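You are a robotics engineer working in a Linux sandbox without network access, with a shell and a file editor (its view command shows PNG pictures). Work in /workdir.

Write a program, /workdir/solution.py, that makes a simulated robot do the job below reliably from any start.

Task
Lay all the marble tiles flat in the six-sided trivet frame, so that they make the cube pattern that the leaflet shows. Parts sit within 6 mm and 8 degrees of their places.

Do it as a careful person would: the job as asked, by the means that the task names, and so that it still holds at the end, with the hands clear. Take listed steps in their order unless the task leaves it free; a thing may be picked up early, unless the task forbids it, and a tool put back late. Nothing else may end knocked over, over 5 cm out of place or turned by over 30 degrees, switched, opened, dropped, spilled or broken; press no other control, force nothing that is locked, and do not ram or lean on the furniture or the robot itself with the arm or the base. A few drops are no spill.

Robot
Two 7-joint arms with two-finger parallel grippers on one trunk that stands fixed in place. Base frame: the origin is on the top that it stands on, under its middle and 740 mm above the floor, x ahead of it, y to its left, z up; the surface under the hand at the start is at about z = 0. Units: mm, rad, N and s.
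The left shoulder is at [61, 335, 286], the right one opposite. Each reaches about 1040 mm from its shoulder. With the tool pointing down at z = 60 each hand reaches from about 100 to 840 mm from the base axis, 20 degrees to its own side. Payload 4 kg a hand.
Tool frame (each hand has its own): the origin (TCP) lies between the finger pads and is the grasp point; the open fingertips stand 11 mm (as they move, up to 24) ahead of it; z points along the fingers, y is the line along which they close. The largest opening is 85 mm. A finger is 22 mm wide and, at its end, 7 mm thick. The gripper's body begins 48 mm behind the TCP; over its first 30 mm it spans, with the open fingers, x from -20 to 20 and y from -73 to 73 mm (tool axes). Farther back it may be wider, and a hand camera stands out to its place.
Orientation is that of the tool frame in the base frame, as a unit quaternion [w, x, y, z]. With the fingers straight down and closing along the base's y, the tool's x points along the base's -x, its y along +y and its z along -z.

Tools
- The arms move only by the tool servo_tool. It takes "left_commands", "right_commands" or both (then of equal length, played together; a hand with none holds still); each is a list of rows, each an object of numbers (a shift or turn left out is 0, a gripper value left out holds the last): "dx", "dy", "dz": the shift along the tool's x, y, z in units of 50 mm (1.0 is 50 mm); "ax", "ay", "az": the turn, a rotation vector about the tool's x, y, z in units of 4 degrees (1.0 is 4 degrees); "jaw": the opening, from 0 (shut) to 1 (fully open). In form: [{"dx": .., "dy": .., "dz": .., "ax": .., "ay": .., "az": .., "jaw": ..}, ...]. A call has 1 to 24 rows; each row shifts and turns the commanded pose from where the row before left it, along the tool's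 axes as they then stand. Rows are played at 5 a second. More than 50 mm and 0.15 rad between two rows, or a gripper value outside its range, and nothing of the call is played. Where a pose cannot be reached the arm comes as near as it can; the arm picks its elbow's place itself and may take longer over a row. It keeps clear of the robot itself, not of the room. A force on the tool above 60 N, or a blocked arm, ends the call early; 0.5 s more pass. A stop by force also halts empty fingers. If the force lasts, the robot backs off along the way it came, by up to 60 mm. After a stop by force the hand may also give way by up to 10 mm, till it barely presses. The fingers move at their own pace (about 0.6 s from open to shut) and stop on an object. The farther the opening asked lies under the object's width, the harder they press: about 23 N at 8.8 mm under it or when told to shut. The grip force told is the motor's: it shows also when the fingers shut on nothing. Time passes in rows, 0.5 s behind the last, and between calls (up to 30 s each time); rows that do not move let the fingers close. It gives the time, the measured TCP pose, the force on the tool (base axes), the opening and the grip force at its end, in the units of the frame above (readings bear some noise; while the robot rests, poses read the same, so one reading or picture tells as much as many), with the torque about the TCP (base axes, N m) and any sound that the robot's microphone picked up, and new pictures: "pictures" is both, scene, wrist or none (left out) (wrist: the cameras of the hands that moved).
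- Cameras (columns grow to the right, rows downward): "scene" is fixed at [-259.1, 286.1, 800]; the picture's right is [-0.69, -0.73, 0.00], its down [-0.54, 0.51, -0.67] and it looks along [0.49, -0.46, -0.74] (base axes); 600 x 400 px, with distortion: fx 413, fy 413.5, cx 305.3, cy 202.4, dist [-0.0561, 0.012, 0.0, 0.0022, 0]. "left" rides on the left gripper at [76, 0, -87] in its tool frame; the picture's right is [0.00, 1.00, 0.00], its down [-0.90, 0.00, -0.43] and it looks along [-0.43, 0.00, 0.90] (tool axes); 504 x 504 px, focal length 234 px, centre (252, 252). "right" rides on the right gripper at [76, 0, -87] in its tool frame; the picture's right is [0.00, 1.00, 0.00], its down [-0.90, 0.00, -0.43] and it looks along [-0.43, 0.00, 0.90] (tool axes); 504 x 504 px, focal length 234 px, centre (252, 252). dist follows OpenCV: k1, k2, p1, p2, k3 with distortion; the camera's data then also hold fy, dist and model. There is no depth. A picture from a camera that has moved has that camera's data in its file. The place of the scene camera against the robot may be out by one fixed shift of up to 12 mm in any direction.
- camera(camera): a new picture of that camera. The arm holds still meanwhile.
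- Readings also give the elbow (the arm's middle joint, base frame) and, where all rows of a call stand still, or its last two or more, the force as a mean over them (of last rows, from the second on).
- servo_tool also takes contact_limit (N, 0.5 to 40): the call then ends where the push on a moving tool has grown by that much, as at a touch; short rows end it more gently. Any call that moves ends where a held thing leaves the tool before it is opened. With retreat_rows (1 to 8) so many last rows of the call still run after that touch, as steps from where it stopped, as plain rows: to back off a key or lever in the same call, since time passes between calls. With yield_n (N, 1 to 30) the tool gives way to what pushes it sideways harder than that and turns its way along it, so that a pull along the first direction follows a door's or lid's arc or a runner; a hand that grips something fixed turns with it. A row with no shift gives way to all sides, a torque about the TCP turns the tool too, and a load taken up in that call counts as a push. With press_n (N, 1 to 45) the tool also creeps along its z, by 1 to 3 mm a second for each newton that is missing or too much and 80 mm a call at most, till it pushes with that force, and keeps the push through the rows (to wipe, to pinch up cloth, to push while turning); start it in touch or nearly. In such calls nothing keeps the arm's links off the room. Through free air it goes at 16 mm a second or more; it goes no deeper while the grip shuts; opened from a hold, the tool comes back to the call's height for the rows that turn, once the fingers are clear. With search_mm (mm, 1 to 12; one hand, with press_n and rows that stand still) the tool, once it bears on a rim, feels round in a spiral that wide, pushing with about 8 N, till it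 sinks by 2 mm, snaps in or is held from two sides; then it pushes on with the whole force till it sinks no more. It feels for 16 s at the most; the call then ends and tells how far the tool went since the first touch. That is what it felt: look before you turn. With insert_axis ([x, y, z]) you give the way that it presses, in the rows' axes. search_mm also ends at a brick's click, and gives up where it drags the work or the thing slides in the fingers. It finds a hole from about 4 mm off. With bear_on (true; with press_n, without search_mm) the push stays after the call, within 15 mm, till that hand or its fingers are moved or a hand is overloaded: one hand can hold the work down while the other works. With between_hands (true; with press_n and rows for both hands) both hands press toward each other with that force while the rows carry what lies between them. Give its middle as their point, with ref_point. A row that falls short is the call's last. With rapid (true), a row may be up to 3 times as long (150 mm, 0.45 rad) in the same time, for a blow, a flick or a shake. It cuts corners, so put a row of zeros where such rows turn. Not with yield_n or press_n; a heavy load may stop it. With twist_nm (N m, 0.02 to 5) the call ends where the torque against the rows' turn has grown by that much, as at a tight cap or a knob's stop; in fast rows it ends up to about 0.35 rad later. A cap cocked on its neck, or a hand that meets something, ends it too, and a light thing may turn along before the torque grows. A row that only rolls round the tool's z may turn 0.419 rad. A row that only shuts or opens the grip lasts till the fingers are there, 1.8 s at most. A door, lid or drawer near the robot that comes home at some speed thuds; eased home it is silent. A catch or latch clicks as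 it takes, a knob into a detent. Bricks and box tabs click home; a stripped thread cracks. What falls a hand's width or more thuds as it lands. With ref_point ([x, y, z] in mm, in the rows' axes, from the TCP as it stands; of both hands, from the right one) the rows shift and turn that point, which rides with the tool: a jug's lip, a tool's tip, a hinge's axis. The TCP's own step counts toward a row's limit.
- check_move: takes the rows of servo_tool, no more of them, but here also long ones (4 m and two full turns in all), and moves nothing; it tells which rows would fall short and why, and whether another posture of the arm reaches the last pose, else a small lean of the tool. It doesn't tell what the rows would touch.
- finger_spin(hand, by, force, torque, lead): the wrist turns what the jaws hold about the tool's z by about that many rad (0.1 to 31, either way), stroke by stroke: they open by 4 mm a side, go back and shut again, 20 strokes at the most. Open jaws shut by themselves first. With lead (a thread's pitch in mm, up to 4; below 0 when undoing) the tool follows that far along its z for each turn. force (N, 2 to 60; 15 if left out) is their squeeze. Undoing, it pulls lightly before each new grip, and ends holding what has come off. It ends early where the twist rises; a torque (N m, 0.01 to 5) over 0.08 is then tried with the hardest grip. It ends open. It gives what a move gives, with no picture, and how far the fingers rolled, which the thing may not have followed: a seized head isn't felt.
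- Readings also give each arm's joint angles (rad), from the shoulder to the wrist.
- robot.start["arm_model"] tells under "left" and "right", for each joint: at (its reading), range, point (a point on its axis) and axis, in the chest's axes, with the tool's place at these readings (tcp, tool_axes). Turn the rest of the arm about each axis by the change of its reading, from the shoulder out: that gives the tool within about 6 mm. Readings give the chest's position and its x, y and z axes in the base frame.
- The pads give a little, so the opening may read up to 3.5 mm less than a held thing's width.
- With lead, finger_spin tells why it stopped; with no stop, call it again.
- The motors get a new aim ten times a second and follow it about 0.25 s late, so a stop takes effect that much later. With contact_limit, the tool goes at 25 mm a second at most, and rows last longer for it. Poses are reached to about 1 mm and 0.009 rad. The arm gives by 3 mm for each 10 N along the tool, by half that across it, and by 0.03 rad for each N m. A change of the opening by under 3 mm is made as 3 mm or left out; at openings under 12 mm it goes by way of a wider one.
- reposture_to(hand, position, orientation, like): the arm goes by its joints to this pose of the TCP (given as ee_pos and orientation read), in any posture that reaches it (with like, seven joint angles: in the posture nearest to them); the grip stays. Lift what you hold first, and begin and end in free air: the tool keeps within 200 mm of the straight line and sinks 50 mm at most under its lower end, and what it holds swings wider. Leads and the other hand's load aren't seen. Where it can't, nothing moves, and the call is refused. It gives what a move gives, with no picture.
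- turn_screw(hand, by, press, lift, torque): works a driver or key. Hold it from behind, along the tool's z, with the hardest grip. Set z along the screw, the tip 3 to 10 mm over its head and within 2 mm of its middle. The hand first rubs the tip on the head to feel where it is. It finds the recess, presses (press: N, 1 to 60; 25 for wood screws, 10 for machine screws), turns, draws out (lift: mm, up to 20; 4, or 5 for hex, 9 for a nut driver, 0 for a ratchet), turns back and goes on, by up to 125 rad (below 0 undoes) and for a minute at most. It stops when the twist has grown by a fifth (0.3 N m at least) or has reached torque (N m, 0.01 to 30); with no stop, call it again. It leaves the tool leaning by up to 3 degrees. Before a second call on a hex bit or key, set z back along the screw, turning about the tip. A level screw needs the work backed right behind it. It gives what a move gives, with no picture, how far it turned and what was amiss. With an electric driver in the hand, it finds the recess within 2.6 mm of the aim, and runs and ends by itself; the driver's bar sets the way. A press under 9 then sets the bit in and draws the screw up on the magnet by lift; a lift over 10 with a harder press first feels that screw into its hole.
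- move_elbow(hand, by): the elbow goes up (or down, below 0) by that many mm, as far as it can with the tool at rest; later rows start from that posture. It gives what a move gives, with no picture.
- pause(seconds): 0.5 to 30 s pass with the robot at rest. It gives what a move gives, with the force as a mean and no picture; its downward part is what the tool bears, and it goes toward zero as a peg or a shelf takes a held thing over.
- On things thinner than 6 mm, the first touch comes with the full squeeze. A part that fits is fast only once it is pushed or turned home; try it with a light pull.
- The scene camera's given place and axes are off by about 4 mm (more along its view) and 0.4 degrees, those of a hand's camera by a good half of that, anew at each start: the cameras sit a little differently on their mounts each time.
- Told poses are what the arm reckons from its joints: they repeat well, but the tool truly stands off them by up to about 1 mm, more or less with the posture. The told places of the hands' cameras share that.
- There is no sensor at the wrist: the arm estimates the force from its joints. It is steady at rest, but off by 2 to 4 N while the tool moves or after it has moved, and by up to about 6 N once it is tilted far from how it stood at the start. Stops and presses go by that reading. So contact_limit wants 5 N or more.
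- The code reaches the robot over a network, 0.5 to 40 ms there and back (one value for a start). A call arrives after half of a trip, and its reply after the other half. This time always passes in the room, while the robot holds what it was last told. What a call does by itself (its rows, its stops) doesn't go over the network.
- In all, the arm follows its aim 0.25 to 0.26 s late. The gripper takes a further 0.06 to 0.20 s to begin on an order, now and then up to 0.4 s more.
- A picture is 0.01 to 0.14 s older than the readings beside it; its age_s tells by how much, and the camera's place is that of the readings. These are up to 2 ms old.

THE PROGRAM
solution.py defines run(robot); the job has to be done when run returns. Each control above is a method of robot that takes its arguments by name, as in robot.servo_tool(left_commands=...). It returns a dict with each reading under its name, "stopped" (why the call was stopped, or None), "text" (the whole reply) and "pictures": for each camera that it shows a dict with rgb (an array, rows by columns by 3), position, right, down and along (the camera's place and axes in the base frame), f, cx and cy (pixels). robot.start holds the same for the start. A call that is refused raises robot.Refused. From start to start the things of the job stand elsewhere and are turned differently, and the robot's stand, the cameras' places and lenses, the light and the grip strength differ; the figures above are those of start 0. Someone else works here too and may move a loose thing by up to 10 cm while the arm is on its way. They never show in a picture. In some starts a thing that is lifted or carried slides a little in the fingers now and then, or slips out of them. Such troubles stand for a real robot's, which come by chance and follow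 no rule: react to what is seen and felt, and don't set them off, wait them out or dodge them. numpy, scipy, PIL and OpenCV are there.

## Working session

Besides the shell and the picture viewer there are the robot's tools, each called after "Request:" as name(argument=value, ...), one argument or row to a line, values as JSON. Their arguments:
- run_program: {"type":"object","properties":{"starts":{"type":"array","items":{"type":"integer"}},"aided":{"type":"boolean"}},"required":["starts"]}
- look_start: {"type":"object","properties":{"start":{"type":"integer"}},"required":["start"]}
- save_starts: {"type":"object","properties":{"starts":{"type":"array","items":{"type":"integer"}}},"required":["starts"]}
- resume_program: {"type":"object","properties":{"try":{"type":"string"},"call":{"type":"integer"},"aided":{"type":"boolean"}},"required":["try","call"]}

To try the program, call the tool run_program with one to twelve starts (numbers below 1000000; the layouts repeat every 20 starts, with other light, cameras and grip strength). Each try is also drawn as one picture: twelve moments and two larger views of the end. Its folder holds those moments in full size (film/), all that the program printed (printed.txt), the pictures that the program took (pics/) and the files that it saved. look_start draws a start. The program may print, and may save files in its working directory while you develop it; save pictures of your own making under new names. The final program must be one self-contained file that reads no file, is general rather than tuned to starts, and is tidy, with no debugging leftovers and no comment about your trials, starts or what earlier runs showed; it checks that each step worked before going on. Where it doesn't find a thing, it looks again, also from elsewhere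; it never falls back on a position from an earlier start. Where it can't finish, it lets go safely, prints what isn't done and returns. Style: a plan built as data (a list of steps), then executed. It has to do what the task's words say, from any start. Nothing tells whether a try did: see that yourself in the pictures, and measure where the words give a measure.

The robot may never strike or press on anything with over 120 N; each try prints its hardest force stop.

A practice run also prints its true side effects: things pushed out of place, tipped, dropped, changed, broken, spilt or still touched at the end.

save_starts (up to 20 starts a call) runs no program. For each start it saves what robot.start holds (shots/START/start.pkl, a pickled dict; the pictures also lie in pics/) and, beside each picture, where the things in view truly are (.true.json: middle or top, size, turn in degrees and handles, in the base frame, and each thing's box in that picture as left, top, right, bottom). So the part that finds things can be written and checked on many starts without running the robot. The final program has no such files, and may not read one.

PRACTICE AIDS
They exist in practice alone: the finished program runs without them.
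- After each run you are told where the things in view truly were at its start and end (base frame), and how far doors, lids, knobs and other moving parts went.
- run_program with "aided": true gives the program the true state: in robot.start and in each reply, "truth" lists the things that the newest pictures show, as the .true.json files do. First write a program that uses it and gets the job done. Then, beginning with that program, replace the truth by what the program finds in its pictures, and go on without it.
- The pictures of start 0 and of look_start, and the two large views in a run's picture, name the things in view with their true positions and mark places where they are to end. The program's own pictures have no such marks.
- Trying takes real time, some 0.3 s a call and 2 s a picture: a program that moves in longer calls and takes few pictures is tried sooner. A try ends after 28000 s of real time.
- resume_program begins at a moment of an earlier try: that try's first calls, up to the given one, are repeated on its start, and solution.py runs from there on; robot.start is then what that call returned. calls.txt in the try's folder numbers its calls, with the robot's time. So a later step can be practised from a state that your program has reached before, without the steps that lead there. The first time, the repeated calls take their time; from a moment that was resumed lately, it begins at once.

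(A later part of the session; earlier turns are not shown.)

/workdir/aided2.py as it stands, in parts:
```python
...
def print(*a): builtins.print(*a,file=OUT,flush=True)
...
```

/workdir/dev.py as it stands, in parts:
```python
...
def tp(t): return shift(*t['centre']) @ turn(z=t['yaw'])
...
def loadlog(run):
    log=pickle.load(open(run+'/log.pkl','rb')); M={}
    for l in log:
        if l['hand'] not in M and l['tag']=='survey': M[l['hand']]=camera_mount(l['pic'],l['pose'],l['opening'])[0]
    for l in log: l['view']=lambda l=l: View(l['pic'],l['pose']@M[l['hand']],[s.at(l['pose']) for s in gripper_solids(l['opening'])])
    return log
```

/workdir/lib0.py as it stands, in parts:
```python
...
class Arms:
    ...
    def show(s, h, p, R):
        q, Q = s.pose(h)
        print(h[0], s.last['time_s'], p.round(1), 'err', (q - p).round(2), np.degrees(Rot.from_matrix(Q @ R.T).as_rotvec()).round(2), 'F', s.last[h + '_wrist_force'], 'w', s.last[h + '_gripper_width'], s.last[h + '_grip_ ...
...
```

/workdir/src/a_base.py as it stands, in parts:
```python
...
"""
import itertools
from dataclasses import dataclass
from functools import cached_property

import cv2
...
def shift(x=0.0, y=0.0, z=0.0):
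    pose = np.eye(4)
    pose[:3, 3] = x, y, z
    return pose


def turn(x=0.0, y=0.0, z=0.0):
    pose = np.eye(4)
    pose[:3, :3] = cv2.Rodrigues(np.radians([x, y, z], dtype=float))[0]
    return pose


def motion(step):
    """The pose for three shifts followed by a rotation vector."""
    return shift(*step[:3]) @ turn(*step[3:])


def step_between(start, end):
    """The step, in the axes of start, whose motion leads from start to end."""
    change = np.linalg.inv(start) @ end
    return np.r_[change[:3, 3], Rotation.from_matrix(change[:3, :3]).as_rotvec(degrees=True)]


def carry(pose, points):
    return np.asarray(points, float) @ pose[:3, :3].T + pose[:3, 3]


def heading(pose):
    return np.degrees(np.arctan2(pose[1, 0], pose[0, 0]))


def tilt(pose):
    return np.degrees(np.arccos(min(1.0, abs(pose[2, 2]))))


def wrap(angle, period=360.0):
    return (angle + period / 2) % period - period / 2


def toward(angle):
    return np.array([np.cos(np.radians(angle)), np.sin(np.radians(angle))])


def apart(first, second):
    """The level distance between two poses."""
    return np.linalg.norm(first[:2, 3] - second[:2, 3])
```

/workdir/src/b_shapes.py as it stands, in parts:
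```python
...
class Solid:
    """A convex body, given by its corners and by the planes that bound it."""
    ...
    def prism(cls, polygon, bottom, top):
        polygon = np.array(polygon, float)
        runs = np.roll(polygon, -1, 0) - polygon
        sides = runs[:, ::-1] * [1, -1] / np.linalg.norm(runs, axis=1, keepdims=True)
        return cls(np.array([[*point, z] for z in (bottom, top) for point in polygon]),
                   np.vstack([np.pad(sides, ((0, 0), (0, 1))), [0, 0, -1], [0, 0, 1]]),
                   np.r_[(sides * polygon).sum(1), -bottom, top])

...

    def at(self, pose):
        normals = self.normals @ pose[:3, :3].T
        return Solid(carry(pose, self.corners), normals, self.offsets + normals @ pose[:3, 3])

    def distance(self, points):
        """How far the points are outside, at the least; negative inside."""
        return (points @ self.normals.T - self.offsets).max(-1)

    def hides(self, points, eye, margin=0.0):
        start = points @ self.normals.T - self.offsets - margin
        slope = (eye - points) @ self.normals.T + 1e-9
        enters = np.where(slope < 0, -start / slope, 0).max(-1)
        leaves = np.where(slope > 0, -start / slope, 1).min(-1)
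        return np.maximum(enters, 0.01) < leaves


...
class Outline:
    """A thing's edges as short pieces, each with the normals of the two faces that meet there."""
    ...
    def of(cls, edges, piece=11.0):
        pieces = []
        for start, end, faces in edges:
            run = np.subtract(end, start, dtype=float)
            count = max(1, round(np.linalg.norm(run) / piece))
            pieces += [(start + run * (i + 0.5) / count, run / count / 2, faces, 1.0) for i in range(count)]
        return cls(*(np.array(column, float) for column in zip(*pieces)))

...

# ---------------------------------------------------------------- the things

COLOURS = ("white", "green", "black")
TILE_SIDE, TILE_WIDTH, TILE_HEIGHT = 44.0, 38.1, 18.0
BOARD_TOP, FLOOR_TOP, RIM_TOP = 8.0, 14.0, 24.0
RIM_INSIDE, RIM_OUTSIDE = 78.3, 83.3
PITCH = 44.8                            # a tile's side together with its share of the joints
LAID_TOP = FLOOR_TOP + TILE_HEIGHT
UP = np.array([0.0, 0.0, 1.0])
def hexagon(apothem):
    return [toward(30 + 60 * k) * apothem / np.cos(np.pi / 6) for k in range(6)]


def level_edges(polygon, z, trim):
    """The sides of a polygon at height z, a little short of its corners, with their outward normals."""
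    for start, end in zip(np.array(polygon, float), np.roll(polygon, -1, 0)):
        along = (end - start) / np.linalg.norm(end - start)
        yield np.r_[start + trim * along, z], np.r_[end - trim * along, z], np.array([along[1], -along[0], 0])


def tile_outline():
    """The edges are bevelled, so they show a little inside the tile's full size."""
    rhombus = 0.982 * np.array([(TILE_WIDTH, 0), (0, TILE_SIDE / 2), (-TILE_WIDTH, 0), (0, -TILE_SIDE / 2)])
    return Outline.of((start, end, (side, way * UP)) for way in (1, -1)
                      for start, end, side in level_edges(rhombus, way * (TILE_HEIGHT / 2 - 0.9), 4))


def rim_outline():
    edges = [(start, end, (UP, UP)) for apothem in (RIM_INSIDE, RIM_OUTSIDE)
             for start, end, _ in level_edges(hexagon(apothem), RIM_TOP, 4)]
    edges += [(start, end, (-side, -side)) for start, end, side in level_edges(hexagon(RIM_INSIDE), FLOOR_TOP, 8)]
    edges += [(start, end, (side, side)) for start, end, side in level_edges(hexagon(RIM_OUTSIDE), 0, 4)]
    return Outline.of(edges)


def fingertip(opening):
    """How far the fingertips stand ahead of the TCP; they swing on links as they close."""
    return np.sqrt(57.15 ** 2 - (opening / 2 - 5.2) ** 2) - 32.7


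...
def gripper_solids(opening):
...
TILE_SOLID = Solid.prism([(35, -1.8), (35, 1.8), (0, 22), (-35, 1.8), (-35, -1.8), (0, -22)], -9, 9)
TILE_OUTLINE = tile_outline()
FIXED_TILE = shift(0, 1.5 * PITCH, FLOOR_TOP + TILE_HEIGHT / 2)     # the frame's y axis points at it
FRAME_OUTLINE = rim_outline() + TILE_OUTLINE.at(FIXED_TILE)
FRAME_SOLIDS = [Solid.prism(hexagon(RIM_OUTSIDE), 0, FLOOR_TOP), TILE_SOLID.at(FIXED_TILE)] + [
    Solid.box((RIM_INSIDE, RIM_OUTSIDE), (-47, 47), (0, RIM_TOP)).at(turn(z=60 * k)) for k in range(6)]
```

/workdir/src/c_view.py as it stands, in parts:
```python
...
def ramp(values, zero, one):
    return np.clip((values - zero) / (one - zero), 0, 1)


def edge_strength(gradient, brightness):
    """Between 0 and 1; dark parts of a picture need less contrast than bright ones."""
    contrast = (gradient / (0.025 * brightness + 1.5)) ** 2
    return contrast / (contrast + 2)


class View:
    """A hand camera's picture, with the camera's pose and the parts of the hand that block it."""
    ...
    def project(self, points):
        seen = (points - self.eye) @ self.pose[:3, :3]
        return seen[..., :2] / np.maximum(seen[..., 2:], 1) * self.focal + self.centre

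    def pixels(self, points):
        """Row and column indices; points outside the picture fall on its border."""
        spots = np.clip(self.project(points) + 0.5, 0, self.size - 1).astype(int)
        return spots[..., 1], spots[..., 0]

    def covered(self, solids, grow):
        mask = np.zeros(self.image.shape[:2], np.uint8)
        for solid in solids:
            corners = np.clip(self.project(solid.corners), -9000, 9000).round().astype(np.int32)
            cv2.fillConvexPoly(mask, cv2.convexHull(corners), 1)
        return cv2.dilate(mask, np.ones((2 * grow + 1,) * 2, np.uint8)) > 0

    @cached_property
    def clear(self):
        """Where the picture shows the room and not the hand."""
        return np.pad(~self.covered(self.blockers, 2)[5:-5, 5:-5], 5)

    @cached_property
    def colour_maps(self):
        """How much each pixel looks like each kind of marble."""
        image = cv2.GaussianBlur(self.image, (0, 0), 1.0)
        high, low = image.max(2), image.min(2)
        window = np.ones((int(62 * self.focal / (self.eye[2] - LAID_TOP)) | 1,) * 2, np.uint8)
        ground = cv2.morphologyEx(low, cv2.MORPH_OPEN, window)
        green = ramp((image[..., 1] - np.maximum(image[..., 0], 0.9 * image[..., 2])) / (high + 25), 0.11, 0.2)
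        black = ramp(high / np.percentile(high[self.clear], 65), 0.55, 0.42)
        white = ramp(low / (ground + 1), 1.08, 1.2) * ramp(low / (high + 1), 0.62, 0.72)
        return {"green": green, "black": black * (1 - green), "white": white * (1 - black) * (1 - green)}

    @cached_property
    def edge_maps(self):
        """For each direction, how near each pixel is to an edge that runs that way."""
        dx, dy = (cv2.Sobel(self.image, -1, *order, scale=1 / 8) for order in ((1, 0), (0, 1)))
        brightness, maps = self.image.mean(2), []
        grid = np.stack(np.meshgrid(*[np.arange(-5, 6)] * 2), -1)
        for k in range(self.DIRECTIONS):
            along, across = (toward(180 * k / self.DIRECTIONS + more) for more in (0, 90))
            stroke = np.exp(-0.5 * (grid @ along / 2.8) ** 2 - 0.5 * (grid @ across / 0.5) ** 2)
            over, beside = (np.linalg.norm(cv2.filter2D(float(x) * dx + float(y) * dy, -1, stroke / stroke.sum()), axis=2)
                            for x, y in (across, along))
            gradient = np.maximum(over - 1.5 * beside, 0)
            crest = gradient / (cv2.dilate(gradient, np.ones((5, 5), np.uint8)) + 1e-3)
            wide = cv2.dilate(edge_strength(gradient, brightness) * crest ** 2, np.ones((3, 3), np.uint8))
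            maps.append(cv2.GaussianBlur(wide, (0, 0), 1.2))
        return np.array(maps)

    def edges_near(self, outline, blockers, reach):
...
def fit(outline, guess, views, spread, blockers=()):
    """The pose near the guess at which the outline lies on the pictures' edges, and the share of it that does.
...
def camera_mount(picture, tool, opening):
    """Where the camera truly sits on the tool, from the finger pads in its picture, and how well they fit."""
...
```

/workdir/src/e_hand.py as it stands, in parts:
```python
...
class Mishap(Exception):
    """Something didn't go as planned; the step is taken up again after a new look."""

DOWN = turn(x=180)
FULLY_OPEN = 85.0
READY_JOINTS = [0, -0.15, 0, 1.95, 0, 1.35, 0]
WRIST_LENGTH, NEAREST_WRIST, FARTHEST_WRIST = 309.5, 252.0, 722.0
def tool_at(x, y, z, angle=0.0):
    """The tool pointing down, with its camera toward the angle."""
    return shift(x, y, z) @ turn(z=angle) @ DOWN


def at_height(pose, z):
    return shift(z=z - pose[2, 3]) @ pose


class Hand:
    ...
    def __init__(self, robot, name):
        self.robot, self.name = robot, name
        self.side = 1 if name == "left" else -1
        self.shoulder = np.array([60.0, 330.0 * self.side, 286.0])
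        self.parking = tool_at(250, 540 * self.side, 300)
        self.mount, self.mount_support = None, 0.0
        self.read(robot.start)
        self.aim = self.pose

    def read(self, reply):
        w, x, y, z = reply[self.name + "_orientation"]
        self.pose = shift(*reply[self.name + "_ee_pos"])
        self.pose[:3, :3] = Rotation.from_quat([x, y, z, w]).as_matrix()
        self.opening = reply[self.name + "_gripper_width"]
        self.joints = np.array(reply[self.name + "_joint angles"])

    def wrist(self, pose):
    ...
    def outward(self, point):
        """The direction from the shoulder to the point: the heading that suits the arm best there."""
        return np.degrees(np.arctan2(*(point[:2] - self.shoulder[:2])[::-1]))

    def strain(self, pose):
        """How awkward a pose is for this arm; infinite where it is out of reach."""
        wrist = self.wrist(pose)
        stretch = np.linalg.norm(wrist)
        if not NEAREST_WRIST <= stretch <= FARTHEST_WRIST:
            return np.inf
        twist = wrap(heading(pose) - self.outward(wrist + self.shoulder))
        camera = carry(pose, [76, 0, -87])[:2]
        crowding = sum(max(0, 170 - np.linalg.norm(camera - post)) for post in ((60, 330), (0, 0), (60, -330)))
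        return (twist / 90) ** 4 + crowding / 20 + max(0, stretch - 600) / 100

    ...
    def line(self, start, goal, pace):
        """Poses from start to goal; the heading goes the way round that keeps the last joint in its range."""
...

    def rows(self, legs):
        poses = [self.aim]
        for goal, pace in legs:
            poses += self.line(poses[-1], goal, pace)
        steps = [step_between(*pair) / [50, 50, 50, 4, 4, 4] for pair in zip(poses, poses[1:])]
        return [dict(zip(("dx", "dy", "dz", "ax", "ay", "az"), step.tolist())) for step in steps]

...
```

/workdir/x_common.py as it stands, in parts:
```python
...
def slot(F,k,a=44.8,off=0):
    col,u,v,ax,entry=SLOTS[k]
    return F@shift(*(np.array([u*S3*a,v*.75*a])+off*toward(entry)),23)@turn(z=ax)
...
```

```bash
cd /workdir && python - <<'E'
s=open('src/c_view.py').read()
a=s.index('    @cached_property\n    def colour_maps'); b=s.index('    @cached_property\n    def edge_maps')
s=s[:a]+'''    @cached_property
    def colour_map(self):
        """How much each pixel looks like white, green and black marble."""
        image = cv2.GaussianBlur(self.image, (0, 0), 1.0)
        high, low = image.max(2), image.min(2)
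        brightness = image[..., 1] / np.percentile(image[..., 1][self.clear], 55)
        white = ramp(brightness, 0.95, 1.25) * ramp(low / (high + 1), 0.72, 0.84)
        green = ramp((image[..., 1] - image[..., 0]) / (high + 15), 0.1, 0.22)
        return np.dstack([white * (1 - green), green, ramp(brightness, 0.65, 0.45) * (1 - green)])

'''+s[b:]
s=s.replace('''"""For each direction, how near each pixel is to an edge that runs that way."""''','''"""For each direction, how near each pixel is to an edge that runs that way: a wide and a narrow set."""''')
s=s.replace('''            wide = cv2.dilate(edge_strength(gradient, brightness) * crest ** 2, np.ones((3, 3), np.uint8))
            maps.append(cv2.GaussianBlur(wide, (0, 0), 1.2))
        return np.array(maps)
''','''            edges = (255 * edge_strength(gradient, brightness) * crest ** 2).astype(np.uint8)
            maps.append([cv2.GaussianBlur(cv2.dilate(edges, cv2.getStructuringElement(cv2.MORPH_ELLIPSE, (size, size))), (0, 0), blur)
                         for size, blur in ((7, 2.2), (3, 0.9))])
        return np.array(maps).swapaxes(0, 1)
''')
s=s.replace('''        spots = np.clip(self.project(points) + 0.5, 0, self.size - 1).astype(int)
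        return spots[..., 1], spots[..., 0]
''','''        spots = np.clip(self.project(points) + 0.5, 0, self.size - 1).astype(int)
        return spots[..., 1], spots[..., 0]
''')
open('src/c_view.py','w').write(s)
s=open('src/a_base.py').read()
s=s.replace('''def heading(pose):''','''def carry_all(poses, points):
    """The x, y and z of the points under each of many poses."""
    return poses[:, :3].astype(np.float32).swapaxes(0, 1) @ np.vstack([points.T, np.ones(len(points))]).astype(np.float32)


def heading(pose):''')
s=s.replace('''def step_between(''','''def motions(steps):
    poses = np.tile(np.eye(4), (len(steps), 1, 1))
    poses[:, :3, 3], poses[:, :3, :3] = steps[:, :3], Rotation.from_rotvec(steps[:, 3:], degrees=True).as_matrix()
    return poses


def step_between(''')
open('src/a_base.py','w').write(s)
s=open('src/b_shapes.py').read()
s=s.replace('''    def at(self, pose):
        normals''','''    @property
    def top(self):
        return self.corners[:, 2].max()

    def at(self, pose):
        normals''')
s=s.replace('''

# ---------------------------------------------------------------- the things''','''

class Terrain:
    """How high some solids stand over the table, on a grid of 1 mm."""
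    CORNER, SIZE = np.array([-100, -750]), (1000, 1500)

    def __init__(self, solids):
        self.heights = np.zeros(self.SIZE[::-1], np.float32)
        for solid in sorted(solids, key=lambda solid: solid.top):
            cells = (solid.corners[:, :2] - self.CORNER - 0.5) * 16
            cv2.fillConvexPoly(self.heights, cv2.convexHull(cells.astype(np.int32)), float(solid.top), shift=4)

    def under(self, x, y, margin=0):
        """The greatest height within the margin; with a margin below 0, the least."""
        disc = cv2.getStructuringElement(cv2.MORPH_ELLIPSE, (2 * abs(margin) + 1,) * 2)
        column, row = (np.clip(along - corner, 0, size - 1).astype(int) for along, corner, size in zip((x, y), self.CORNER, self.SIZE))
        return (cv2.dilate if margin > 0 else cv2.erode)(self.heights, disc)[row, column]


# ---------------------------------------------------------------- the things''')
s=s.replace('''TILE_OUTLINE = tile_outline()
''','''TILE_OUTLINE = tile_outline()
TILE_SKIN = np.vstack([tile_grid(0.95, 5, z) for z in (-9, 9)])
''')
s=s.replace('''def rim_outline():''','''def tile_grid(share, count, z):
    """Points spread over that share of a tile's rhombus."""
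    spots = np.linspace(-share, share, count)
    return np.array([((a + b) * TILE_WIDTH / 2, (a - b) * TILE_SIDE / 4, z) for a in spots for b in spots])


def rim_outline():''')
open('src/b_shapes.py','w').write(s)
E
python - <<'E'
s=open('/workdir/src/b_shapes.py').read()
a=s.index('class Terrain'); b=s.index('# ---------------------------------------------------------------- the things')
s=s[:a]+'''class Terrain:
    """How high some solids stand over the table, on a grid of 1 mm; the margin widens them or, below 0, narrows them."""
    CORNER, SIZE = (-100, -750), (1000, 1500)

    def __init__(self, solids, margin):
        heights = np.zeros(self.SIZE[::-1], np.float32)
        for solid in sorted(solids, key=lambda solid: solid.top):
            cells = (solid.corners[:, :2] - self.CORNER - 0.5) * 16
            cv2.fillConvexPoly(heights, cv2.convexHull(cells.astype(np.int32)), float(solid.top), shift=4)
        self.heights = (cv2.dilate if margin > 0 else cv2.erode)(heights, disc(abs(margin)))

    def under(self, x, y):
        column, row = (np.clip(along - corner, 0, size - 1).astype(int)
                       for along, corner, size in zip((x, y), self.CORNER, self.SIZE))
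        return self.heights[row, column]


'''+s[b:]
open('/workdir/src/b_shapes.py','w').write(s)
s=open('/workdir/src/a_base.py').read()
s+='''

def disc(radius):
    return (np.hypot(*np.ogrid[-radius:radius + 1, -radius:radius + 1]) <= radius + 0.3).astype(np.uint8)
'''
open('/workdir/src/a_base.py','w').write(s)
s=open('/workdir/src/c_view.py').read()
s=s.replace('''[cv2.GaussianBlur(cv2.dilate(edges, cv2.getStructuringElement(cv2.MORPH_ELLIPSE, (size, size))), (0, 0), blur)
                         for size, blur in ((7, 2.2), (3, 0.9))]''','''[cv2.GaussianBlur(cv2.dilate(edges, disc(radius)), (0, 0), 0.8 * radius) for radius in (3, 1)]''')
s=s.replace("cv2.dilate(mask, np.ones((2 * grow + 1,) * 2, np.uint8))","cv2.dilate(mask, disc(grow))").replace("cv2.dilate(gradient, np.ones((5, 5), np.uint8))","cv2.dilate(gradient, disc(2))")
open('/workdir/src/c_view.py','w').write(s)
E
cat > src/d_search.py <<'E'


# ---------------------------------------------------------------- finding

WIDE, NARROW = 0, 1
CHANCE = 0.3                            # how well edges and colours match where nothing is


@dataclass(eq=False)
class Tile:
    colour: str
    pose: np.ndarray

    @property
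    def solid(self):
        return TILE_SOLID.at(self.pose)


class Search:
    """Rates many poses of a thing at once against some views, in which known solids may hide it."""

    def __init__(self, views, solids=()):
        self.views, self.terrain = views, Terrain(solids, -3)
        self.rng = np.random.default_rng(0)
        self.covers = [np.where(view.clear, -np.inf, np.inf).astype(np.float32) for view in views]
        for (view, cover), solid in itertools.product(zip(views, self.covers), solids):
            lid = Solid(solid.corners[np.argsort(solid.corners[:, 2])[len(solid.corners) // 2:]], None, None)
            np.maximum(cover, solid.top - 4, out=cover, where=view.covered([lid], 0))

    def sightings(self, poses, points):
        """For each view: the poses in its axes, the rays to the points, their pixels and which of them show."""
        heights = carry_all(poses, points)[2]
        for view, cover in zip(self.views, self.covers):
            seen = np.linalg.inv(view.pose) @ poses
            spots = carry_all(seen, points)
            rays = spots[:2] / np.maximum(spots[2], 1)
            column, row = (np.clip(ray * view.focal + float(centre + 0.5), 0, int(size) - 1).astype(np.int32)
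                           for ray, centre, size in zip(rays, view.centre, view.size))
            yield view, seen, rays, (row, column), heights > cover[row, column]

    def edge_rating(self, poses, outline, width):
        total, count = 0.0, 0.0
        for view, seen, rays, pixels, shown in self.sightings(poses, outline.middles):
            eyes = -np.einsum("nij,ni->nj", seen[:, :3, :3], seen[:, :3, 3])
            shown &= np.logical_or(*(eyes @ face.T > (face * outline.middles).sum(1) + 10 for face in outline.faces.swapaxes(0, 1)))
            runs = carry_all(seen * [1, 1, 1, 0], outline.halves)
            angles = np.arctan2(runs[1] - rays[1] * runs[2], runs[0] - rays[0] * runs[2])
            directions = np.rint(angles * (View.DIRECTIONS / np.pi)).astype(np.int32) % View.DIRECTIONS
            total += ((view.edge_maps[width][(directions, *pixels)] / np.float32(255) - CHANCE) * shown).sum(1)
            count += shown.sum(1)
        return total / (count + 0.4 * len(outline.middles))

    def colour_ratings(self, poses):
        total, count = 0.0, 0.0
        for view, _, _, pixels, shown in self.sightings(poses, tile_grid(0.7, 3, TILE_HEIGHT / 2)):
            total += np.einsum("npc,np->nc", view.colour_map[pixels] - CHANCE, shown.astype(np.float32))
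            count += shown.sum(1, keepdims=True)
        return total / (count + 3)

    def sunk(self, poses):
        """How deep tiles at these poses would stick in the table and the known solids."""
        x, y, z = carry_all(poses, TILE_SKIN)
        return (self.terrain.under(x, y) - z).max(1)

    def tile_rating(self, poses, colours, width):
        looks = self.colour_ratings(poses)[:, [COLOURS.index(colour) for colour in colours]].max(1)
        sunk = self.sunk(poses)
        unlikely = np.maximum(sunk - 2, 0) + np.maximum(-sunk - BOARD_TOP - 4, 0)
        return self.edge_rating(poses, TILE_OUTLINE, width) + 0.4 * looks - 0.03 * unlikely

    def climb(self, poses, rate, spread, keep):
        """The best of the poses in each small cell, improved by a random search; the best comes first."""
        ratings = np.concatenate([rate(part, WIDE) for part in np.array_split(poses, len(poses) // 4000 + 1)])
        poses = poses[np.argsort(-ratings)[:20 * keep]]
        cells = np.c_[poses[:, :3, 3] // 10, poses[:, 2, 2] > 0.99]
        poses = poses[np.sort(np.unique(cells, axis=0, return_index=True)[1])[:keep]]
        for width, scale in [(WIDE, 1.0)] * 2 + [(WIDE, 0.6)] * 2 + [(NARROW, 0.4)] * 3 + [(NARROW, 0.2)] * 2:
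            steps = self.rng.normal(size=(len(poses), 30, 6)) * spread * scale
            steps[:, 0] = 0
            tried = np.repeat(poses, 30, 0) @ motions(steps.reshape(-1, 6))
            ratings = rate(tried, width).reshape(-1, 30)
            poses = tried[30 * np.arange(len(poses)) + ratings.argmax(1)]
        order = np.argsort(-ratings.max(1))
        return poses[order], ratings.max(1)[order]

    def scatter(self, area, density):
        """Level poses on the table, so many to a square mm, between two corners."""
        count = int(density * np.prod(np.subtract(area[1], area[0])))
        return motions(np.c_[self.rng.uniform(*area, (count, 2)), np.zeros((count, 3)), self.rng.uniform(0, 360, count)])

    def tiles(self, area, colours, density, steepest):
        """Likely poses of tiles that lie flat or lean on something."""
        poses = self.scatter(area, density)
        count = len(poses)
        leans = steepest * self.rng.uniform(-0.5, 1, count).clip(0) ** 1.5
        poses[:, :3, :3] = Rotation.from_rotvec(np.c_[(toward(self.rng.uniform(0, 360, count)) * leans).T, np.zeros(count)],
                                                degrees=True).as_matrix() @ poses[:, :3, :3]
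        on_board = self.rng.choice([0, BOARD_TOP], count) - carry_all(poses, TILE_SOLID.corners)[2].min(1)
        poses[:, 2, 3] = np.maximum(on_board, np.concatenate([self.sunk(part) for part in np.array_split(poses, 50)]))
        return self.climb(poses, lambda tried, width: self.tile_rating(tried, colours, width), (3, 2.5, 2.5, 6, 4, 6), 400)


def colour_of(pose, views, blockers):
    """A shine makes any marble look white, so the view that shows most green or black decides."""
    shares = [np.zeros(3)]
    for view in views:
        side = np.sign((view.eye - pose[:3, 3]) @ pose[:3, 2])
        points = carry(pose, tile_grid(0.75, 6, side * TILE_HEIGHT / 2))
        shown = view.clear[view.pixels(points)] & ~np.any([solid.hides(points, view.eye) for solid in blockers], axis=0)
        if shown.mean() > 0.5:
            shares.append(view.colour_map[view.pixels(points[shown])].mean(0))
    _, green, black = np.max(shares, axis=0)
    return "green" if green > 0.35 else "black" if black > 0.4 else "white"


def near(solids, pose, radius=130):
    return [solid for solid in solids if np.linalg.norm(solid.corners[:, :2].mean(0) - pose[:2, 3]) < radius]


def overlap(first, second):
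    """How deep two tiles at these poses would stick in each other."""
    return -TILE_SOLID.at(first).distance(carry(second, np.vstack([TILE_SKIN, TILE_SKIN * [1, 1, 0]]))).min()


def find_tiles(views, solids, area, colours=COLOURS, density=0.5, steepest=20):
    """The tiles in an area apart from the known solids, the clearest first."""
    found, tried = [], []
    for guess, rating in zip(*Search(views, solids).tiles(area, colours, density, steepest)):
        if rating < 0.2 or any(overlap(pose, guess) > 4 for pose in tried):
            continue
        blockers = near(solids + [tile.solid for tile in found], guess)
        pose, support = fit(TILE_OUTLINE, guess, views, (1.5, 1.5, 1.5, 3, 3, 3), blockers)
        tried.append(pose)
        found.append(Tile(colour_of(pose, views, blockers), pose)); found[-1].info = (rating, support)
    return found


def find_frame(views, area, laid):
    """The frame's pose and its support; the tiles in it, given in its own axes, tell which way round it lies."""
    search = Search(views)
    rim = Outline.of([(start, end, (UP, UP)) for apothem in (RIM_INSIDE, RIM_OUTSIDE)
                      for start, end, _ in level_edges(hexagon(apothem), RIM_TOP, 4)], piece=30)
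    poses, _ = search.climb(search.scatter(area, 0.3), lambda tried, width: search.edge_rating(tried, rim, width),
                            (3, 3, 0, 0, 0, 3), 40)
    ways = np.array([poses[0] @ turn(z=60 * k) for k in range(6)])
    ratings = sum(search.edge_rating(ways @ tile.pose, TILE_OUTLINE, NARROW)
                  + search.colour_ratings(ways @ tile.pose)[:, COLOURS.index(tile.colour)] for tile in laid)
    return ways[ratings.argmax()], np.sort(ratings)[::-1][:2], _[0]
E
cat > t7.py <<'E'
exec(open('dev.py').read())
for run in sorted(glob.glob('runs/00[568]_start*')):
    log=loadlog(run); S=[]
    for l in log:
        if l['tag']=='survey': S.append(l)
        elif l['tag']!='start': break
    V=[l['view']() for l in S]; t0=time.time()
    for v in V: v.edge_maps
    t1=time.time()
    T=list({(t['name'],tuple(t['centre'])):t for l in S for t in l['truth']}.values())
    F,r,q=find_frame(V,((80,-250),(520,250)),[Tile('white',FIXED_TILE)]); t2=time.time()
    Ft=shift(z=-16)@tp([t for t in T if 'frame' in t['name']][0])
    found=find_tiles(V,[s.at(F) for s in FRAME_SOLIDS],((60,-520),(560,520)))
    print(run,len(V),step_between(Ft,F).round(1),r.round(2),round(q,2),np.diff([t0,t1,t2,time.time()]).round(1))
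    good=[];bad=[]
    for f in found:
        t=min([t for t in T if 'marble' in t['name']],key=lambda t:apart(tp(t),f.pose))
        if apart(tp(t),f.pose)<6 and t['name'].startswith(f.colour): good.append([*f.info,apart(tp(t),f.pose),abs(f.pose[2,3]-t['centre'][2]),abs(tilt(f.pose)-t['tilt']),abs(wrap(heading(f.pose)-t['yaw'],180))])
        else: bad.append((f.colour,f.pose[:3,3].round().tolist(),np.round(f.info,2).tolist()))
    print('  good',len(good),np.min(good,0)[:2].round(2),np.max(good,0)[2:].round(1),'bad',len(bad),bad[:3])
E
python t7.py
```

```text
runs/005_start1 4 [ 0.9  0.5  0.   0.   0.  -0.2] [ 0.82 -0.09] 0.38 [2.5 0.7 4.2]
  good 11 [0.41 0.7 ] [2.  3.  7.5 1.8] bad 12 [('white', [364.0, 21.0, 36.0], [0.34, 0.51]), ('white', [489.0, -77.0, 14.0], [0.34, 0.47]), ('white', [466.0, 294.0, 17.0], [0.33, 0.47])]
runs/005_start14 4 [ 7.   3.4  0.   0.   0.  -2. ] [0.36 0.24] 0.35 [2.5 0.8 4.1]
  good 9 [0.3  0.75] [ 3.8  3.8 17.5  3.2] bad 19 [('white', [239.0, 370.0, 11.0], [0.65, 0.93]), ('white', [317.0, 369.0, 7.0], [0.57, 0.9]), ('white', [305.0, 55.0, 44.0], [0.52, 0.84])]
runs/006_start11 4 [ 0.3 -1.8  0.   0.   0.   0.3] [ 0.93 -0.14] 0.38 [2.5 0.7 3.7]
  good 11 [0.47 0.77] [1.5 1.1 6.1 1.8] bad 3 [('white', [423.0, -42.0, 38.0], [0.27, 0.49]), ('white', [537.0, 217.0, 15.0], [0.26, 0.6]), ('white', [541.0, 176.0, 18.0], [0.24, 0.0])]
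runs/006_start14 4 [-0.   0.4  0.   0.   0.   0.6] [ 0.97 -0.02] 0.37 [2.4 0.6 4.6]
  good 11 [0.4  0.73] [2.3 3.5 5.3 1.9] bad 6 [('white', [534.0, 201.0, 16.0], [0.37, 0.0]), ('white', [301.0, 71.0, 35.0], [0.34, 0.5]), ('black', [104.0, -378.0, 14.0], [0.32, 0.44])]
runs/006_start18 4 [-0.2  0.3  0.   0.   0.  -0.2] [ 0.9  -0.16] 0.39 [2.5 0.6 4. ]
  good 11 [0.4  0.74] [1.9 2.6 3.8 1.8] bad 10 [('white', [523.0, -85.0, 25.0], [0.38, 0.72]), ('white', [528.0, 304.0, 13.0], [0.35, 0.76]), ('white', [527.0, 76.0, 19.0], [0.35, 0.59])]
runs/006_start3 4 [-0.1 -0.1  0.   0.   0.  -1.2] [ 0.97 -0.01] 0.36 [2.4 1.1 5.5]
  good 11 [0.49 0.74] [2.  3.1 5.8 3. ] bad 10 [('white', [429.0, -168.0, 21.0], [0.37, 0.53]), ('white', [529.0, 46.0, 21.0], [0.35, 0.0]), ('white', [521.0, -111.0, 22.0], [0.33, 0.51])]
runs/006_start5 4 [ 0.5 -0.4  0.   0.   0.  -1. ] [ 1.03 -0.03] 0.37 [2.5 0.7 3.7]
  good 11 [0.42 0.76] [2.5 1.7 4.2 1.7] bad 10 [('white', [512.0, 356.0, 19.0], [0.4, 0.68]), ('black', [521.0, 164.0, 17.0], [0.39, 0.79]), ('white', [525.0, 45.0, 20.0], [0.34, 0.87])]
runs/006_start8 4 [ 1.2 -0.3  0.   0.   0.  -0.3] [ 0.99 -0.07] 0.37 [2.7 0.6 4.3]
  good 11 [0.44 0.8 ] [1.4 2.2 4.9 1.4] bad 7 [('white', [499.0, 299.0, 27.0], [0.35, 0.51]), ('white', [523.0, 148.0, 11.0], [0.33, 0.84]), ('white', [525.0, 70.0, 25.0], [0.31, 0.7])]
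runs/008_start1 6 [0.5 0.7 0.  0.  0.  0. ] [ 0.96 -0.11] 0.4 [4.5 1.4 6.2]
  good 11 [0.51 0.72] [1.7 2.8 3.8 1.1] bad 9 [('white', [466.0, 286.0, 11.0], [0.3, 0.46]), ('white', [541.0, 151.0, 16.0], [0.28, 0.54]), ('white', [543.0, 244.0, 23.0], [0.28, 0.65])]
```

```bash
cd /workdir && python - <<'E'
s=open('src/d_search.py').read()
a=s.index('def find_tiles(')
s=s[:a]+'''def measure_tile(guess, views, blockers, doubt):
    """A tile's pose near the guess, right side up, and its support. It lies flat unless the views show otherwise."""
    guess = guess @ turn(x=180 * (guess[2, 2] < 0))
    fits = [fit(TILE_OUTLINE, guess, views, (doubt, doubt, 1.5, 3, 3, 3), blockers)]
    pose = fits[0][0]
    level = RESTING_HEIGHTS[np.abs(RESTING_HEIGHTS - pose[2, 3]).argmin()]
    if min(tilt(pose), tilt(guess)) < 10 and abs(level - pose[2, 3]) < 4:
        flat = shift(*pose[:2, 3], level) @ turn(z=heading(pose))
        fits.append(fit(TILE_OUTLINE, flat, views, (doubt, doubt, 0.2, 0.1, 0.1, 3), blockers))
    return fits[-1] if fits[-1][1] > fits[0][1] - 0.1 or tilt(pose) < 4 else fits[0]


def find_tiles(views, solids, area, colours, density, steepest):
    """The tiles in an area apart from the known solids, the clearest first."""
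    found, tried = [], []
    for guess, rating in zip(*Search(views, solids).tiles(area, colours, density, steepest)):
        if rating < 0.3 or len(tried) > 25:
            break
        if any(overlap(tile.pose, guess) > 4 for tile in found) or any(apart(pose, guess) < 6 for pose in tried):
            continue
        tried.append(guess)
        blockers = near(solids + [tile.solid for tile in found], guess)
        pose, support = measure_tile(guess, views, blockers, 1.5)
        note('   cand', pose[:3, 3].round(1), round(tilt(pose)), round(rating, 2), round(support, 2), colour_of(pose, views, blockers))  # DEV
        if support > SURE:
            found.append(Tile(colour_of(pose, views, blockers), pose))
    return found


def find_frame(views, area, contents):
    """The frame's likeliest pose; the tiles in it, given in its own axes, tell which way round it lies."""
    search = Search(views)
    poses, _ = search.climb(search.scatter(area, 0.5), lambda tried, width: search.edge_rating(tried, RIM_TOP_OUTLINE, width),
                            (3, 3, 0, 0, 0, 3), 40)
    ways = np.array([poses[0] @ turn(z=60 * k) for k in range(6)])
    ratings = sum(search.edge_rating(ways @ tile.pose, TILE_OUTLINE, WIDE)
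                  + search.colour_ratings(ways @ tile.pose)[:, COLOURS.index(tile.colour)] for tile in contents)
    return ways[ratings.argmax()]
'''
s=s.replace('''CHANCE = 0.3                            # how well edges and colours match where nothing is
''','''CHANCE = 0.3                            # how well edges and colours match where nothing is
SURE = 0.52                             # the share of an outline that has to lie on edges
RESTING_HEIGHTS = TILE_HEIGHT / 2 + np.array([0, BOARD_TOP, FLOOR_TOP, BOARD_TOP + TILE_HEIGHT, LAID_TOP])
''')
open('src/d_search.py','w').write(s)
s=open('src/b_shapes.py').read()
a=s.index('def rim_outline'); b=s.index('def fingertip')
s=s[:a]+'''def rim_top_edges():
    return [(start, end, (UP, UP)) for apothem in (RIM_INSIDE, RIM_OUTSIDE)
            for start, end, _ in level_edges(hexagon(apothem), RIM_TOP, 4)]


def rim_foot_edges():
    return [(start, end, (way * side,) * 2) for apothem, z, way in ((RIM_INSIDE, FLOOR_TOP, -1), (RIM_OUTSIDE, 0, 1))
            for start, end, side in level_edges(hexagon(apothem), z, 6)]


'''+s[b:]
s=s.replace('''FRAME_OUTLINE = rim_outline() + TILE_OUTLINE.at(FIXED_TILE)
''','''RIM_TOP_OUTLINE = Outline.of(rim_top_edges(), piece=30)
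FRAME_OUTLINE = Outline.of(rim_top_edges() + rim_foot_edges()) + TILE_OUTLINE.at(FIXED_TILE)
''')
s+='''

@dataclass(frozen=True)
class Slot:
    """A tile's place in the frame: column and row count from the frame's middle, axis is the tile's long diagonal."""
    colour: str
    column: int
    row: int
    axis: float

    def pose(self, pitch=PITCH):
        return shift(self.column * pitch * np.sqrt(3) / 4, self.row * pitch * 0.75, FLOOR_TOP + TILE_HEIGHT / 2) @ turn(z=self.axis)


# The leaflet's cubes, in its order, with the frame's fixed white tile at the top.
PATTERN = [Slot("black", -3, 1, 60), Slot("green", -1, 1, 120), Slot("black", 1, 1, 60), Slot("green", 3, 1, 120),
           Slot("white", -2, 0, 0), Slot("white", 2, 0, 0), Slot("black", -1, -1, 60), Slot("green", -3, -1, 120),
           Slot("green", 1, -1, 120), Slot("black", 3, -1, 60), Slot("white", 0, -2, 0)]
'''
open('src/b_shapes.py','w').write(s)
s=open('src/a_base.py').read()
s=s.replace('import itertools\n','import itertools\nfrom collections import Counter\n').replace('import cached_property\n','import cached_property, partial\nfrom typing import Callable\n')
open('src/a_base.py','w').write(s)
s=open('src/e_hand.py').read()
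a=s.index('    def rows(self, legs):')
s=s[:a]+'''    def rows(self, legs, stride=1):
        poses = [self.aim]
        for goal, pace in legs:
            poses += self.line(poses[-1], goal, pace)[::-stride][::-1]
        steps = [step_between(*pair) / [50, 50, 50, 4, 4, 4] for pair in zip(poses, poses[1:])]
        return [dict(zip(("dx", "dy", "dz", "ax", "ay", "az"), step.tolist())) for step in steps]

    def can_reach(self, *goals):
        legs = [(goal, FAST) for goal in goals]
        rows = self.rows(legs, stride=len(self.rows(legs)) // (24 - len(legs)) + 1)
        return "fall short" not in self.robot.check_move(**{self.name + "_commands": rows})["text"]

    def move(self, *legs, opening=None, **limits):
        """Plays the legs; tells whether the tool got to the last goal."""
        rows = self.rows(legs) or [{}]
        if opening is not None:
            rows[0]["jaw"] = opening / FULLY_OPEN
        for first in range(0, len(rows), 24):
            reply = self.robot.servo_tool(**{self.name + "_commands": rows[first:first + 24]}, **limits)
            self.read(reply)
            if reply["stopped"]:
                break
        goal = legs[-1][0] if legs else self.aim
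        error = step_between(goal, self.pose)
        arrived = not reply["stopped"] and np.abs(error).max() < 2.5
        self.aim = goal @ motion(error / 4) if arrived else self.pose
        return arrived

    def go(self, *legs, **options):
        if not self.move(*legs, **options):
            raise Mishap(f"the {self.name} hand didn't get where it was sent")

    def stand_ready(self, rng):
        """Takes up the posture in which all headings toward the table are in the last joint's range."""
        x, y = self.pose[:2, 3]
        self.move((tool_at(min(x, 400), y, 340, heading(self.pose)), FAST), opening=FULLY_OPEN)
        position = [300, 330 * self.side, 320] + rng.uniform(-15, 15, 3)
        self.read(self.robot.reposture_to(hand=self.name, position=position.tolist(), orientation=[0, 1, 0, 0], like=READY_JOINTS))
        self.aim = self.pose
        self.ready = np.linalg.norm(self.pose[:3, 3] - position) < 10

    def rise(self):
        """Backs off along the fingers, then up to where nothing on the table is in the way."""
        if self.pose[2, 3] < TRAVEL_HEIGHT - 8:
            back = self.aim @ shift(z=-25)
            self.move((back, GENTLE), (at_height(back, max(back[2, 3], TRAVEL_HEIGHT)), STEADY))

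    @property
    def parked(self):
        return np.linalg.norm((self.pose - self.parking)[:3, 3]) < 30

    def park(self):
        if not self.parked:
            self.rise()
            self.go((self.parking, FAST), opening=FULLY_OPEN)

    def look(self):
        picture = self.robot.camera(camera=self.name)["pictures"][self.name]
        if self.mount is None or (self.mount_support < 0.9 and self.opening > 80):
            mount, support = camera_mount(picture, self.pose, self.opening)
            if support >= self.mount_support:
                self.mount, self.mount_support = mount, support
        return View(picture, self.pose @ self.mount, [solid.at(self.pose) for solid in gripper_solids(self.opening)])
'''
s=s.replace('''FULLY_OPEN = 85.0
''','''FULLY_OPEN, TRAVEL_HEIGHT = 85.0, 110.0
FAST, STEADY, GENTLE, SLOW, CREEP = 42.0, 26.0, 13.0, 4.0, 2.0      # mm a row
''').replace('''        self.mount, self.mount_support = None, 0.0
''','''        self.mount, self.mount_support, self.ready = None, 0.0, False
''').replace('''        self.joints = np.array(reply[self.name + "_joint angles"])
''','')
open('src/e_hand.py','w').write(s)
E
cat > src/f_choose.py <<'E'


# ---------------------------------------------------------------- choosing

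OPENING_COSTS = {54.0: 0.0, 48.0: 0.4, 44.0: 1.2, 42.0: 2.5}
RELEASE_OPENING = 45.0
TIP = fingertip(TILE_WIDTH)


def gripper_skin(opening):
    """Points on those parts of the hand that come near the table."""
    tip, half = fingertip(opening), opening / 2
    side = [(x, half + y, tip - 2 * (abs(x) > 10)) for x in (-11, -8, -3, 3, 8, 11) for y in (0, 3.5, 7)]
    side += [(x, half + y, tip - z) for x in (-9, 0, 9) for y, z in ((12, 12), (17, 25), (25, 45))]
    side += [(x, y, -48) for x in (-20, 20) for y in (50, 73)] + [(90, 20, -70)]
    return np.vstack([side, np.multiply(side, [1, -1, 1])])


def headroom(terrain, poses, *openings):
    """How far the hand stays above the terrain, and above any board, at each of the poses."""
    x, y, z = carry_all(np.array(poses), np.vstack([gripper_skin(opening) for opening in openings]))
    return (z - np.maximum(terrain.under(x, y), BOARD_TOP)).min(1)


@dataclass
class Grip:
    """A way to hold a tile across two opposite sides; tool is the tool's pose in the tile's axes."""
    cost: float
    tool: np.ndarray
    opening: float
    fit_to_lay: bool


def grips(pose, terrain):
    """The best grip on a tile for each direction of approach. To be laid, a tile has to be held by its top third."""
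    offsets = np.array([(x, 0, -z - TIP, 0, 0, 0) for x in (0, 4, -4, 8, -8, 12, -12) for z in (-5, -2, 0, 2, 3, 4, 5, 7, 9)])
    pad = [(x, TIP - z) for x in np.arange(-10, 11, 2) for z in np.arange(0.5, 24)]
    pads = np.array([[(x, way * (TILE_WIDTH / 2 - 0.5), z) for x, z in pad] for way in (1, -1)])
    for across in (30, -30, 150, -150):
        up = (pose @ turn(z=across))[2]
        plumb = round(np.degrees(np.arctan2(up[0], up[2])))
        for lean in {0} | {plumb + more for more in (0, 12, -12, 24, -24, 35, -35)}:
            tools = turn(z=across) @ turn(y=lean) @ DOWN @ motions(offsets)
            area = 2 * np.all([TILE_SOLID.distance(np.dstack(carry_all(tools, points))) < 0 for points in pads], 0).sum(1)
            depth = TILE_HEIGHT / 2 - carry_all(tools, gripper_skin(TILE_WIDTH))[2].min(1)
            hold = 4 * ramp(area, 130, 40) + 0.05 * np.abs(offsets[:, 0]) + ramp(depth, 6, 10) + 0.02 * depth
            costs = np.array([np.where((area >= 45) & (headroom(terrain, pose @ tools, opening, TILE_WIDTH) > 1), hold + cost, np.inf)
                              for opening, cost in OPENING_COSTS.items()])
            opening, best = np.unravel_index(costs.argmin(), costs.shape)
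            slant = tilt(pose @ tools[best])
            if np.isfinite(costs.min()) and slant < 48:
                yield Grip(costs.min() + abs(lean) / 25 + (slant / 30) ** 2, tools[best], list(OPENING_COSTS)[opening],
                           depth[best] < 8 and abs(lean) < 26)


def way_in(place, neighbours):
    """The small level shift that takes a tile at this place farthest from its neighbours."""
    shifts = [shift()] + [shift(*5 * toward(angle)) for angle in range(0, 360, 30)]
    points = carry(place, tile_grid(0.93, 7, 0))
    return max(shifts, key=lambda way: -sum(np.exp(-solid.distance(carry(way, points)).min()) for solid in neighbours))


def viewpoints(hand, centre, rng, count=4):
    """Tool poses from which the camera sees round a point from well apart, and what they cost together."""
    ring = np.array([(*(centre + radius * toward(angle)), RIM_TOP) for radius in (30, 60, 110) for angle in range(0, 360, 45)])
    options = []
    for x, y, z, angle in rng.uniform((-140, -140, 125, -110), (140, 140, 240, 110), (500, 4)):
        position = centre + (x, y)
        pose = tool_at(*position, z, hand.outward(position) + angle)
        ahead, aside, below = (carry(np.linalg.inv(pose), ring) - CAMERA).T
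        unseen = np.mean((ahead > 0.36 * below) | (ahead < -0.62 * below) | (np.abs(aside) > 0.75 * below))
        sight = carry(pose, CAMERA) - ring.mean(0)
        if 170 < position[0] < max(centre[0], 320):
            options.append([min(hand.strain(pose), 50) + 12 * unseen + np.linalg.norm(sight) / 70, pose, sight[:2] / sight[2]])
    chosen = []
    while options and len(chosen) < count:
        chosen.append(list(min(options, key=lambda option: option[0])))
        for option in options:
            option[0] += 5 * ramp(np.linalg.norm(option[2] - chosen[-1][2]), 0.6, 0)
    return sum(option[0] for option in chosen), sorted((option[1] for option in chosen), key=heading)
E
python - <<'E'
s=open('/workdir/src/e_hand.py').read()
s=s.replace("carry(pose, [76, 0, -87])","carry(pose, CAMERA)").replace("DOWN = turn(x=180)\n","DOWN = turn(x=180)\nCAMERA = np.array([76.0, 0.0, -87.0])\n")
open('/workdir/src/e_hand.py','w').write(s)
E
cat > src/g_table.py <<'E'


# ---------------------------------------------------------------- keeping track

WHOLE_TABLE = ((50, -540), (560, 540))


def around(centre, radius):
    return np.clip([centre - radius, centre + radius], *WHOLE_TABLE)


def facing(place, pose):
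    """The place, turned end for end if that is nearer to how the pose lies."""
    return place @ turn(z=180 * (place[:3, 0] @ pose[:3, 0] < 0))


class Table:
    """What is known of the frame and the tiles."""

    def __init__(self):
        self.frame, self.laid, self.loose, self.disproved = None, [], [], []

    def contents(self):
        return [Tile("white", FIXED_TILE)] + [Tile(slot.colour, slot.pose()) for slot in self.laid]

    def frame_solids(self, frame):
        return [solid.at(frame) for solid in FRAME_SOLIDS + [tile.solid for tile in self.contents()]]

    def solids(self, but=None):
        return self.frame_solids(self.frame) + [tile.solid for tile in self.loose if tile is not but]

    def missing(self):
        """How many tiles of each colour are neither laid nor known to lie anywhere."""
        return Counter(slot.colour for slot in PATTERN if slot not in self.laid) - Counter(tile.colour for tile in self.loose)

    def strays(self):
        """Loose tiles in or on the frame, the highest first."""
        outline = Solid.prism(hexagon(RIM_OUTSIDE), -10, 200).at(self.frame)
        return sorted((tile for tile in self.loose if outline.distance(carry(tile.pose, TILE_SKIN)).min() < -2),
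                      key=lambda tile: -tile.pose[2, 3])

    def measure_frame(self, guess, views, held=()):
        outline = sum((TILE_OUTLINE.at(slot.pose(), 0.3) for slot in self.laid), FRAME_OUTLINE)
        blockers = self.frame_solids(guess) + near([tile.solid for tile in self.loose], guess, 170) + list(held)
        pose, support = fit(outline, guess, views, (2.5, 2.5, 0.2, 0, 0, 1.5), blockers)
        return shift(*pose[:2, 3]) @ turn(z=heading(pose)), support

    def follow_frame(self, views, held=()):
        """Measures the frame anew, searching for it if it isn't where it was; tells how far its rim has moved."""
        before = self.frame
        pose, support = (None, 0.0) if before is None else self.measure_frame(before, views, held)
        note('   frame support', round(support, 2))  # DEV
        if support < SURE + 0.08:
            area = WHOLE_TABLE if before is None else around(before[:2, 3], 125)
            other = self.measure_frame(find_frame(views, area, self.contents()), views, held)
            note('   frame search', other[0][:2, 3].round(1), round(heading(other[0]), 1), round(other[1], 2))  # DEV
            if other[1] > support + 0.08:
                pose, support = other
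        if support < SURE - 0.07:
            raise Mishap("the frame isn't seen")
        self.frame = pose
        return np.inf if before is None else apart(before, pose) + 1.5 * abs(wrap(heading(pose) - heading(before)))

    def sits(self, pose, slot, slack=2.5):
        step = step_between(facing(self.frame @ slot.pose(), pose), pose)
        return np.linalg.norm(step[:2]) < slack and abs(step[2]) < 3 and np.abs(step[3:]).max() < 2 * slack

    def shows(self, slot, views):
        """Whether the views show a tile of the right colour lying flat in the slot."""
        place = self.frame @ slot.pose()
        blockers = [solid for solid in near(self.solids(), place) if solid.distance(place[:3, 3]) > 0]
        pose, support = measure_tile(place, views, blockers, 1.5)
        note('   shows', slot, step_between(place, pose).round(1), round(support, 2), colour_of(pose, views, blockers))  # DEV
        return support > SURE and self.sits(pose, slot, 3) and colour_of(pose, views, blockers) == slot.colour

    def add_missing(self, views, area, density, steepest):
        for tile in find_tiles(views, self.solids(), area, list(self.missing()), density, steepest):
            if self.missing()[tile.colour] and sum(apart(tile.pose, pose) < 10 for pose in self.disproved) < 2:
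                homes = [slot for slot in PATTERN if slot.colour == tile.colour and slot not in self.laid and self.sits(tile.pose, slot)]
                self.laid += homes
                self.loose += [] if homes else [tile]

    def take_stock(self, views, centre):
        """Finds the missing tiles round a point, and checks that the known ones there haven't moved."""
        for _ in range(2):
            if self.missing():
                self.add_missing(views, around(centre, 125), density=4, steepest=90)
            known = len(self.laid) + len(self.loose)
            self.laid = [slot for slot in self.laid if apart(self.frame @ slot.pose(), shift(*centre)) > 80 or self.shows(slot, views)]
            for tile in [tile for tile in self.loose if apart(tile.pose, shift(*centre)) < 80]:
                tile.pose, support = measure_tile(tile.pose, views, near(self.solids(but=tile), tile.pose), 2)
                if support < SURE:
                    self.loose.remove(tile)
            if known == len(self.laid) + len(self.loose):
                break
E
sed -i 's/FRAME_SOLIDS = \[Solid.prism(hexagon(RIM_OUTSIDE), 0, FLOOR_TOP), TILE_SOLID.at(FIXED_TILE)\] + \[/FRAME_SOLIDS = [Solid.prism(hexagon(RIM_OUTSIDE), 0, FLOOR_TOP)] + [/' src/b_shapes.py
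cat > t8.py <<'E'
exec(open('dev.py').read())
def note(*a): pass
from collections import defaultdict
R=defaultdict(list)
for run in sorted(glob.glob('runs/00[67]_start*')):
    log=loadlog(run)
    for l in log:
        if l['tag'] not in ('low','after'): continue
        v=l['view'](); tr=l['truth']; fr=[t for t in tr if 'frame' in t['name']]
        if not fr: continue
        F=shift(z=-16)@tp(fr[0]); T=Table(); T.frame=F
        tiles=[t for t in tr if 'marble' in t['name']]
        T.laid=[s for s in PATTERN if any(T.sits(tp(t),s) and t['tilt']<3 for t in tiles)]
        held=[TILE_SOLID.at(tp(t)) for t in tiles if t['centre'][2]>38]
        P,s=T.measure_frame(F@motion([1,-1,0,0,0,.5]),[v],held)
        R[l['tag']].append([*(carry(np.linalg.inv(l['pose']),P@np.linalg.inv(F)@l['pose'][:,3:4]).ravel()[:0]) ] if 0 else [*step_between(l['pose'],P@np.linalg.inv(F)@l['pose'])[[0,1,5]],s])
        rng=np.random.default_rng(len(R['moved'])); G=shift(*toward(rng.uniform(0,360))*rng.uniform(15,100))@F@turn(z=rng.uniform(-10,10))
        R['moved'].append([0,0,0,T.measure_frame(G,[v],held)[1]])
        if l['tag']=='after' and T.laid:
            for key,sl in (('full',min(T.laid,key=lambda s:apart(F@s.pose(),l['pose']))),('empty',next((s for s in PATTERN if s not in T.laid),None))):
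                if sl is None: continue
                place=P@sl.pose(); bl=[x for x in near(T.solids(),place) if x.distance(place[:3,3])>0]
                Q,s=measure_tile(place,[v],bl,1.5); R[key].append([apart(Q,place),tilt(Q),colour_of(Q,[v],bl)==sl.colour,s])
for k,v in R.items(): print(k,len(v)); print(np.percentile(np.array(v,float),[0,3,16,50,84,97,100],axis=0).T.round(2))
E
python t8.py
```

```text
low 79
[[-1.6  -1.34 -0.96 -0.28  0.2   0.9   1.36]
 [-1.29 -1.15 -0.81 -0.2   0.33  0.57  1.01]
 [-0.5  -0.44 -0.27 -0.05  0.26  0.57  0.6 ]
 [ 0.57  0.66  0.75  0.79  0.84  0.88  0.9 ]]
moved 158
[[0.   0.   0.   0.   0.   0.   0.  ]
 [0.   0.   0.   0.   0.   0.   0.  ]
 [0.   0.   0.   0.   0.   0.   0.  ]
 [0.04 0.09 0.13 0.19 0.27 0.35 0.61]]
after 79
[[-1.46 -1.37 -1.02 -0.09  0.35  0.87  1.4 ]
 [-1.21 -1.17 -0.79 -0.06  0.38  0.63  0.7 ]
 [-0.45 -0.4  -0.26  0.01  0.28  0.53  0.75]
 [ 0.72  0.73  0.76  0.8   0.85  0.87  0.88]]
full 79
[[0.16 0.19 0.5  0.97 1.82 2.51 2.79]
 [0.   0.   0.   0.01 0.01 4.45 7.  ]
 [1.   1.   1.   1.   1.   1.   1.  ]
 [0.57 0.65 0.76 0.83 0.92 0.96 0.97]]
empty 78
[[0.   0.71 1.32 2.27 3.44 4.12 5.03]
 [0.   0.   0.   0.   0.01 0.02 5.68]
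 [0.   0.   0.   0.   1.   1.   1.  ]
 [0.   0.13 0.41 0.51 0.72 0.89 0.91]]
```

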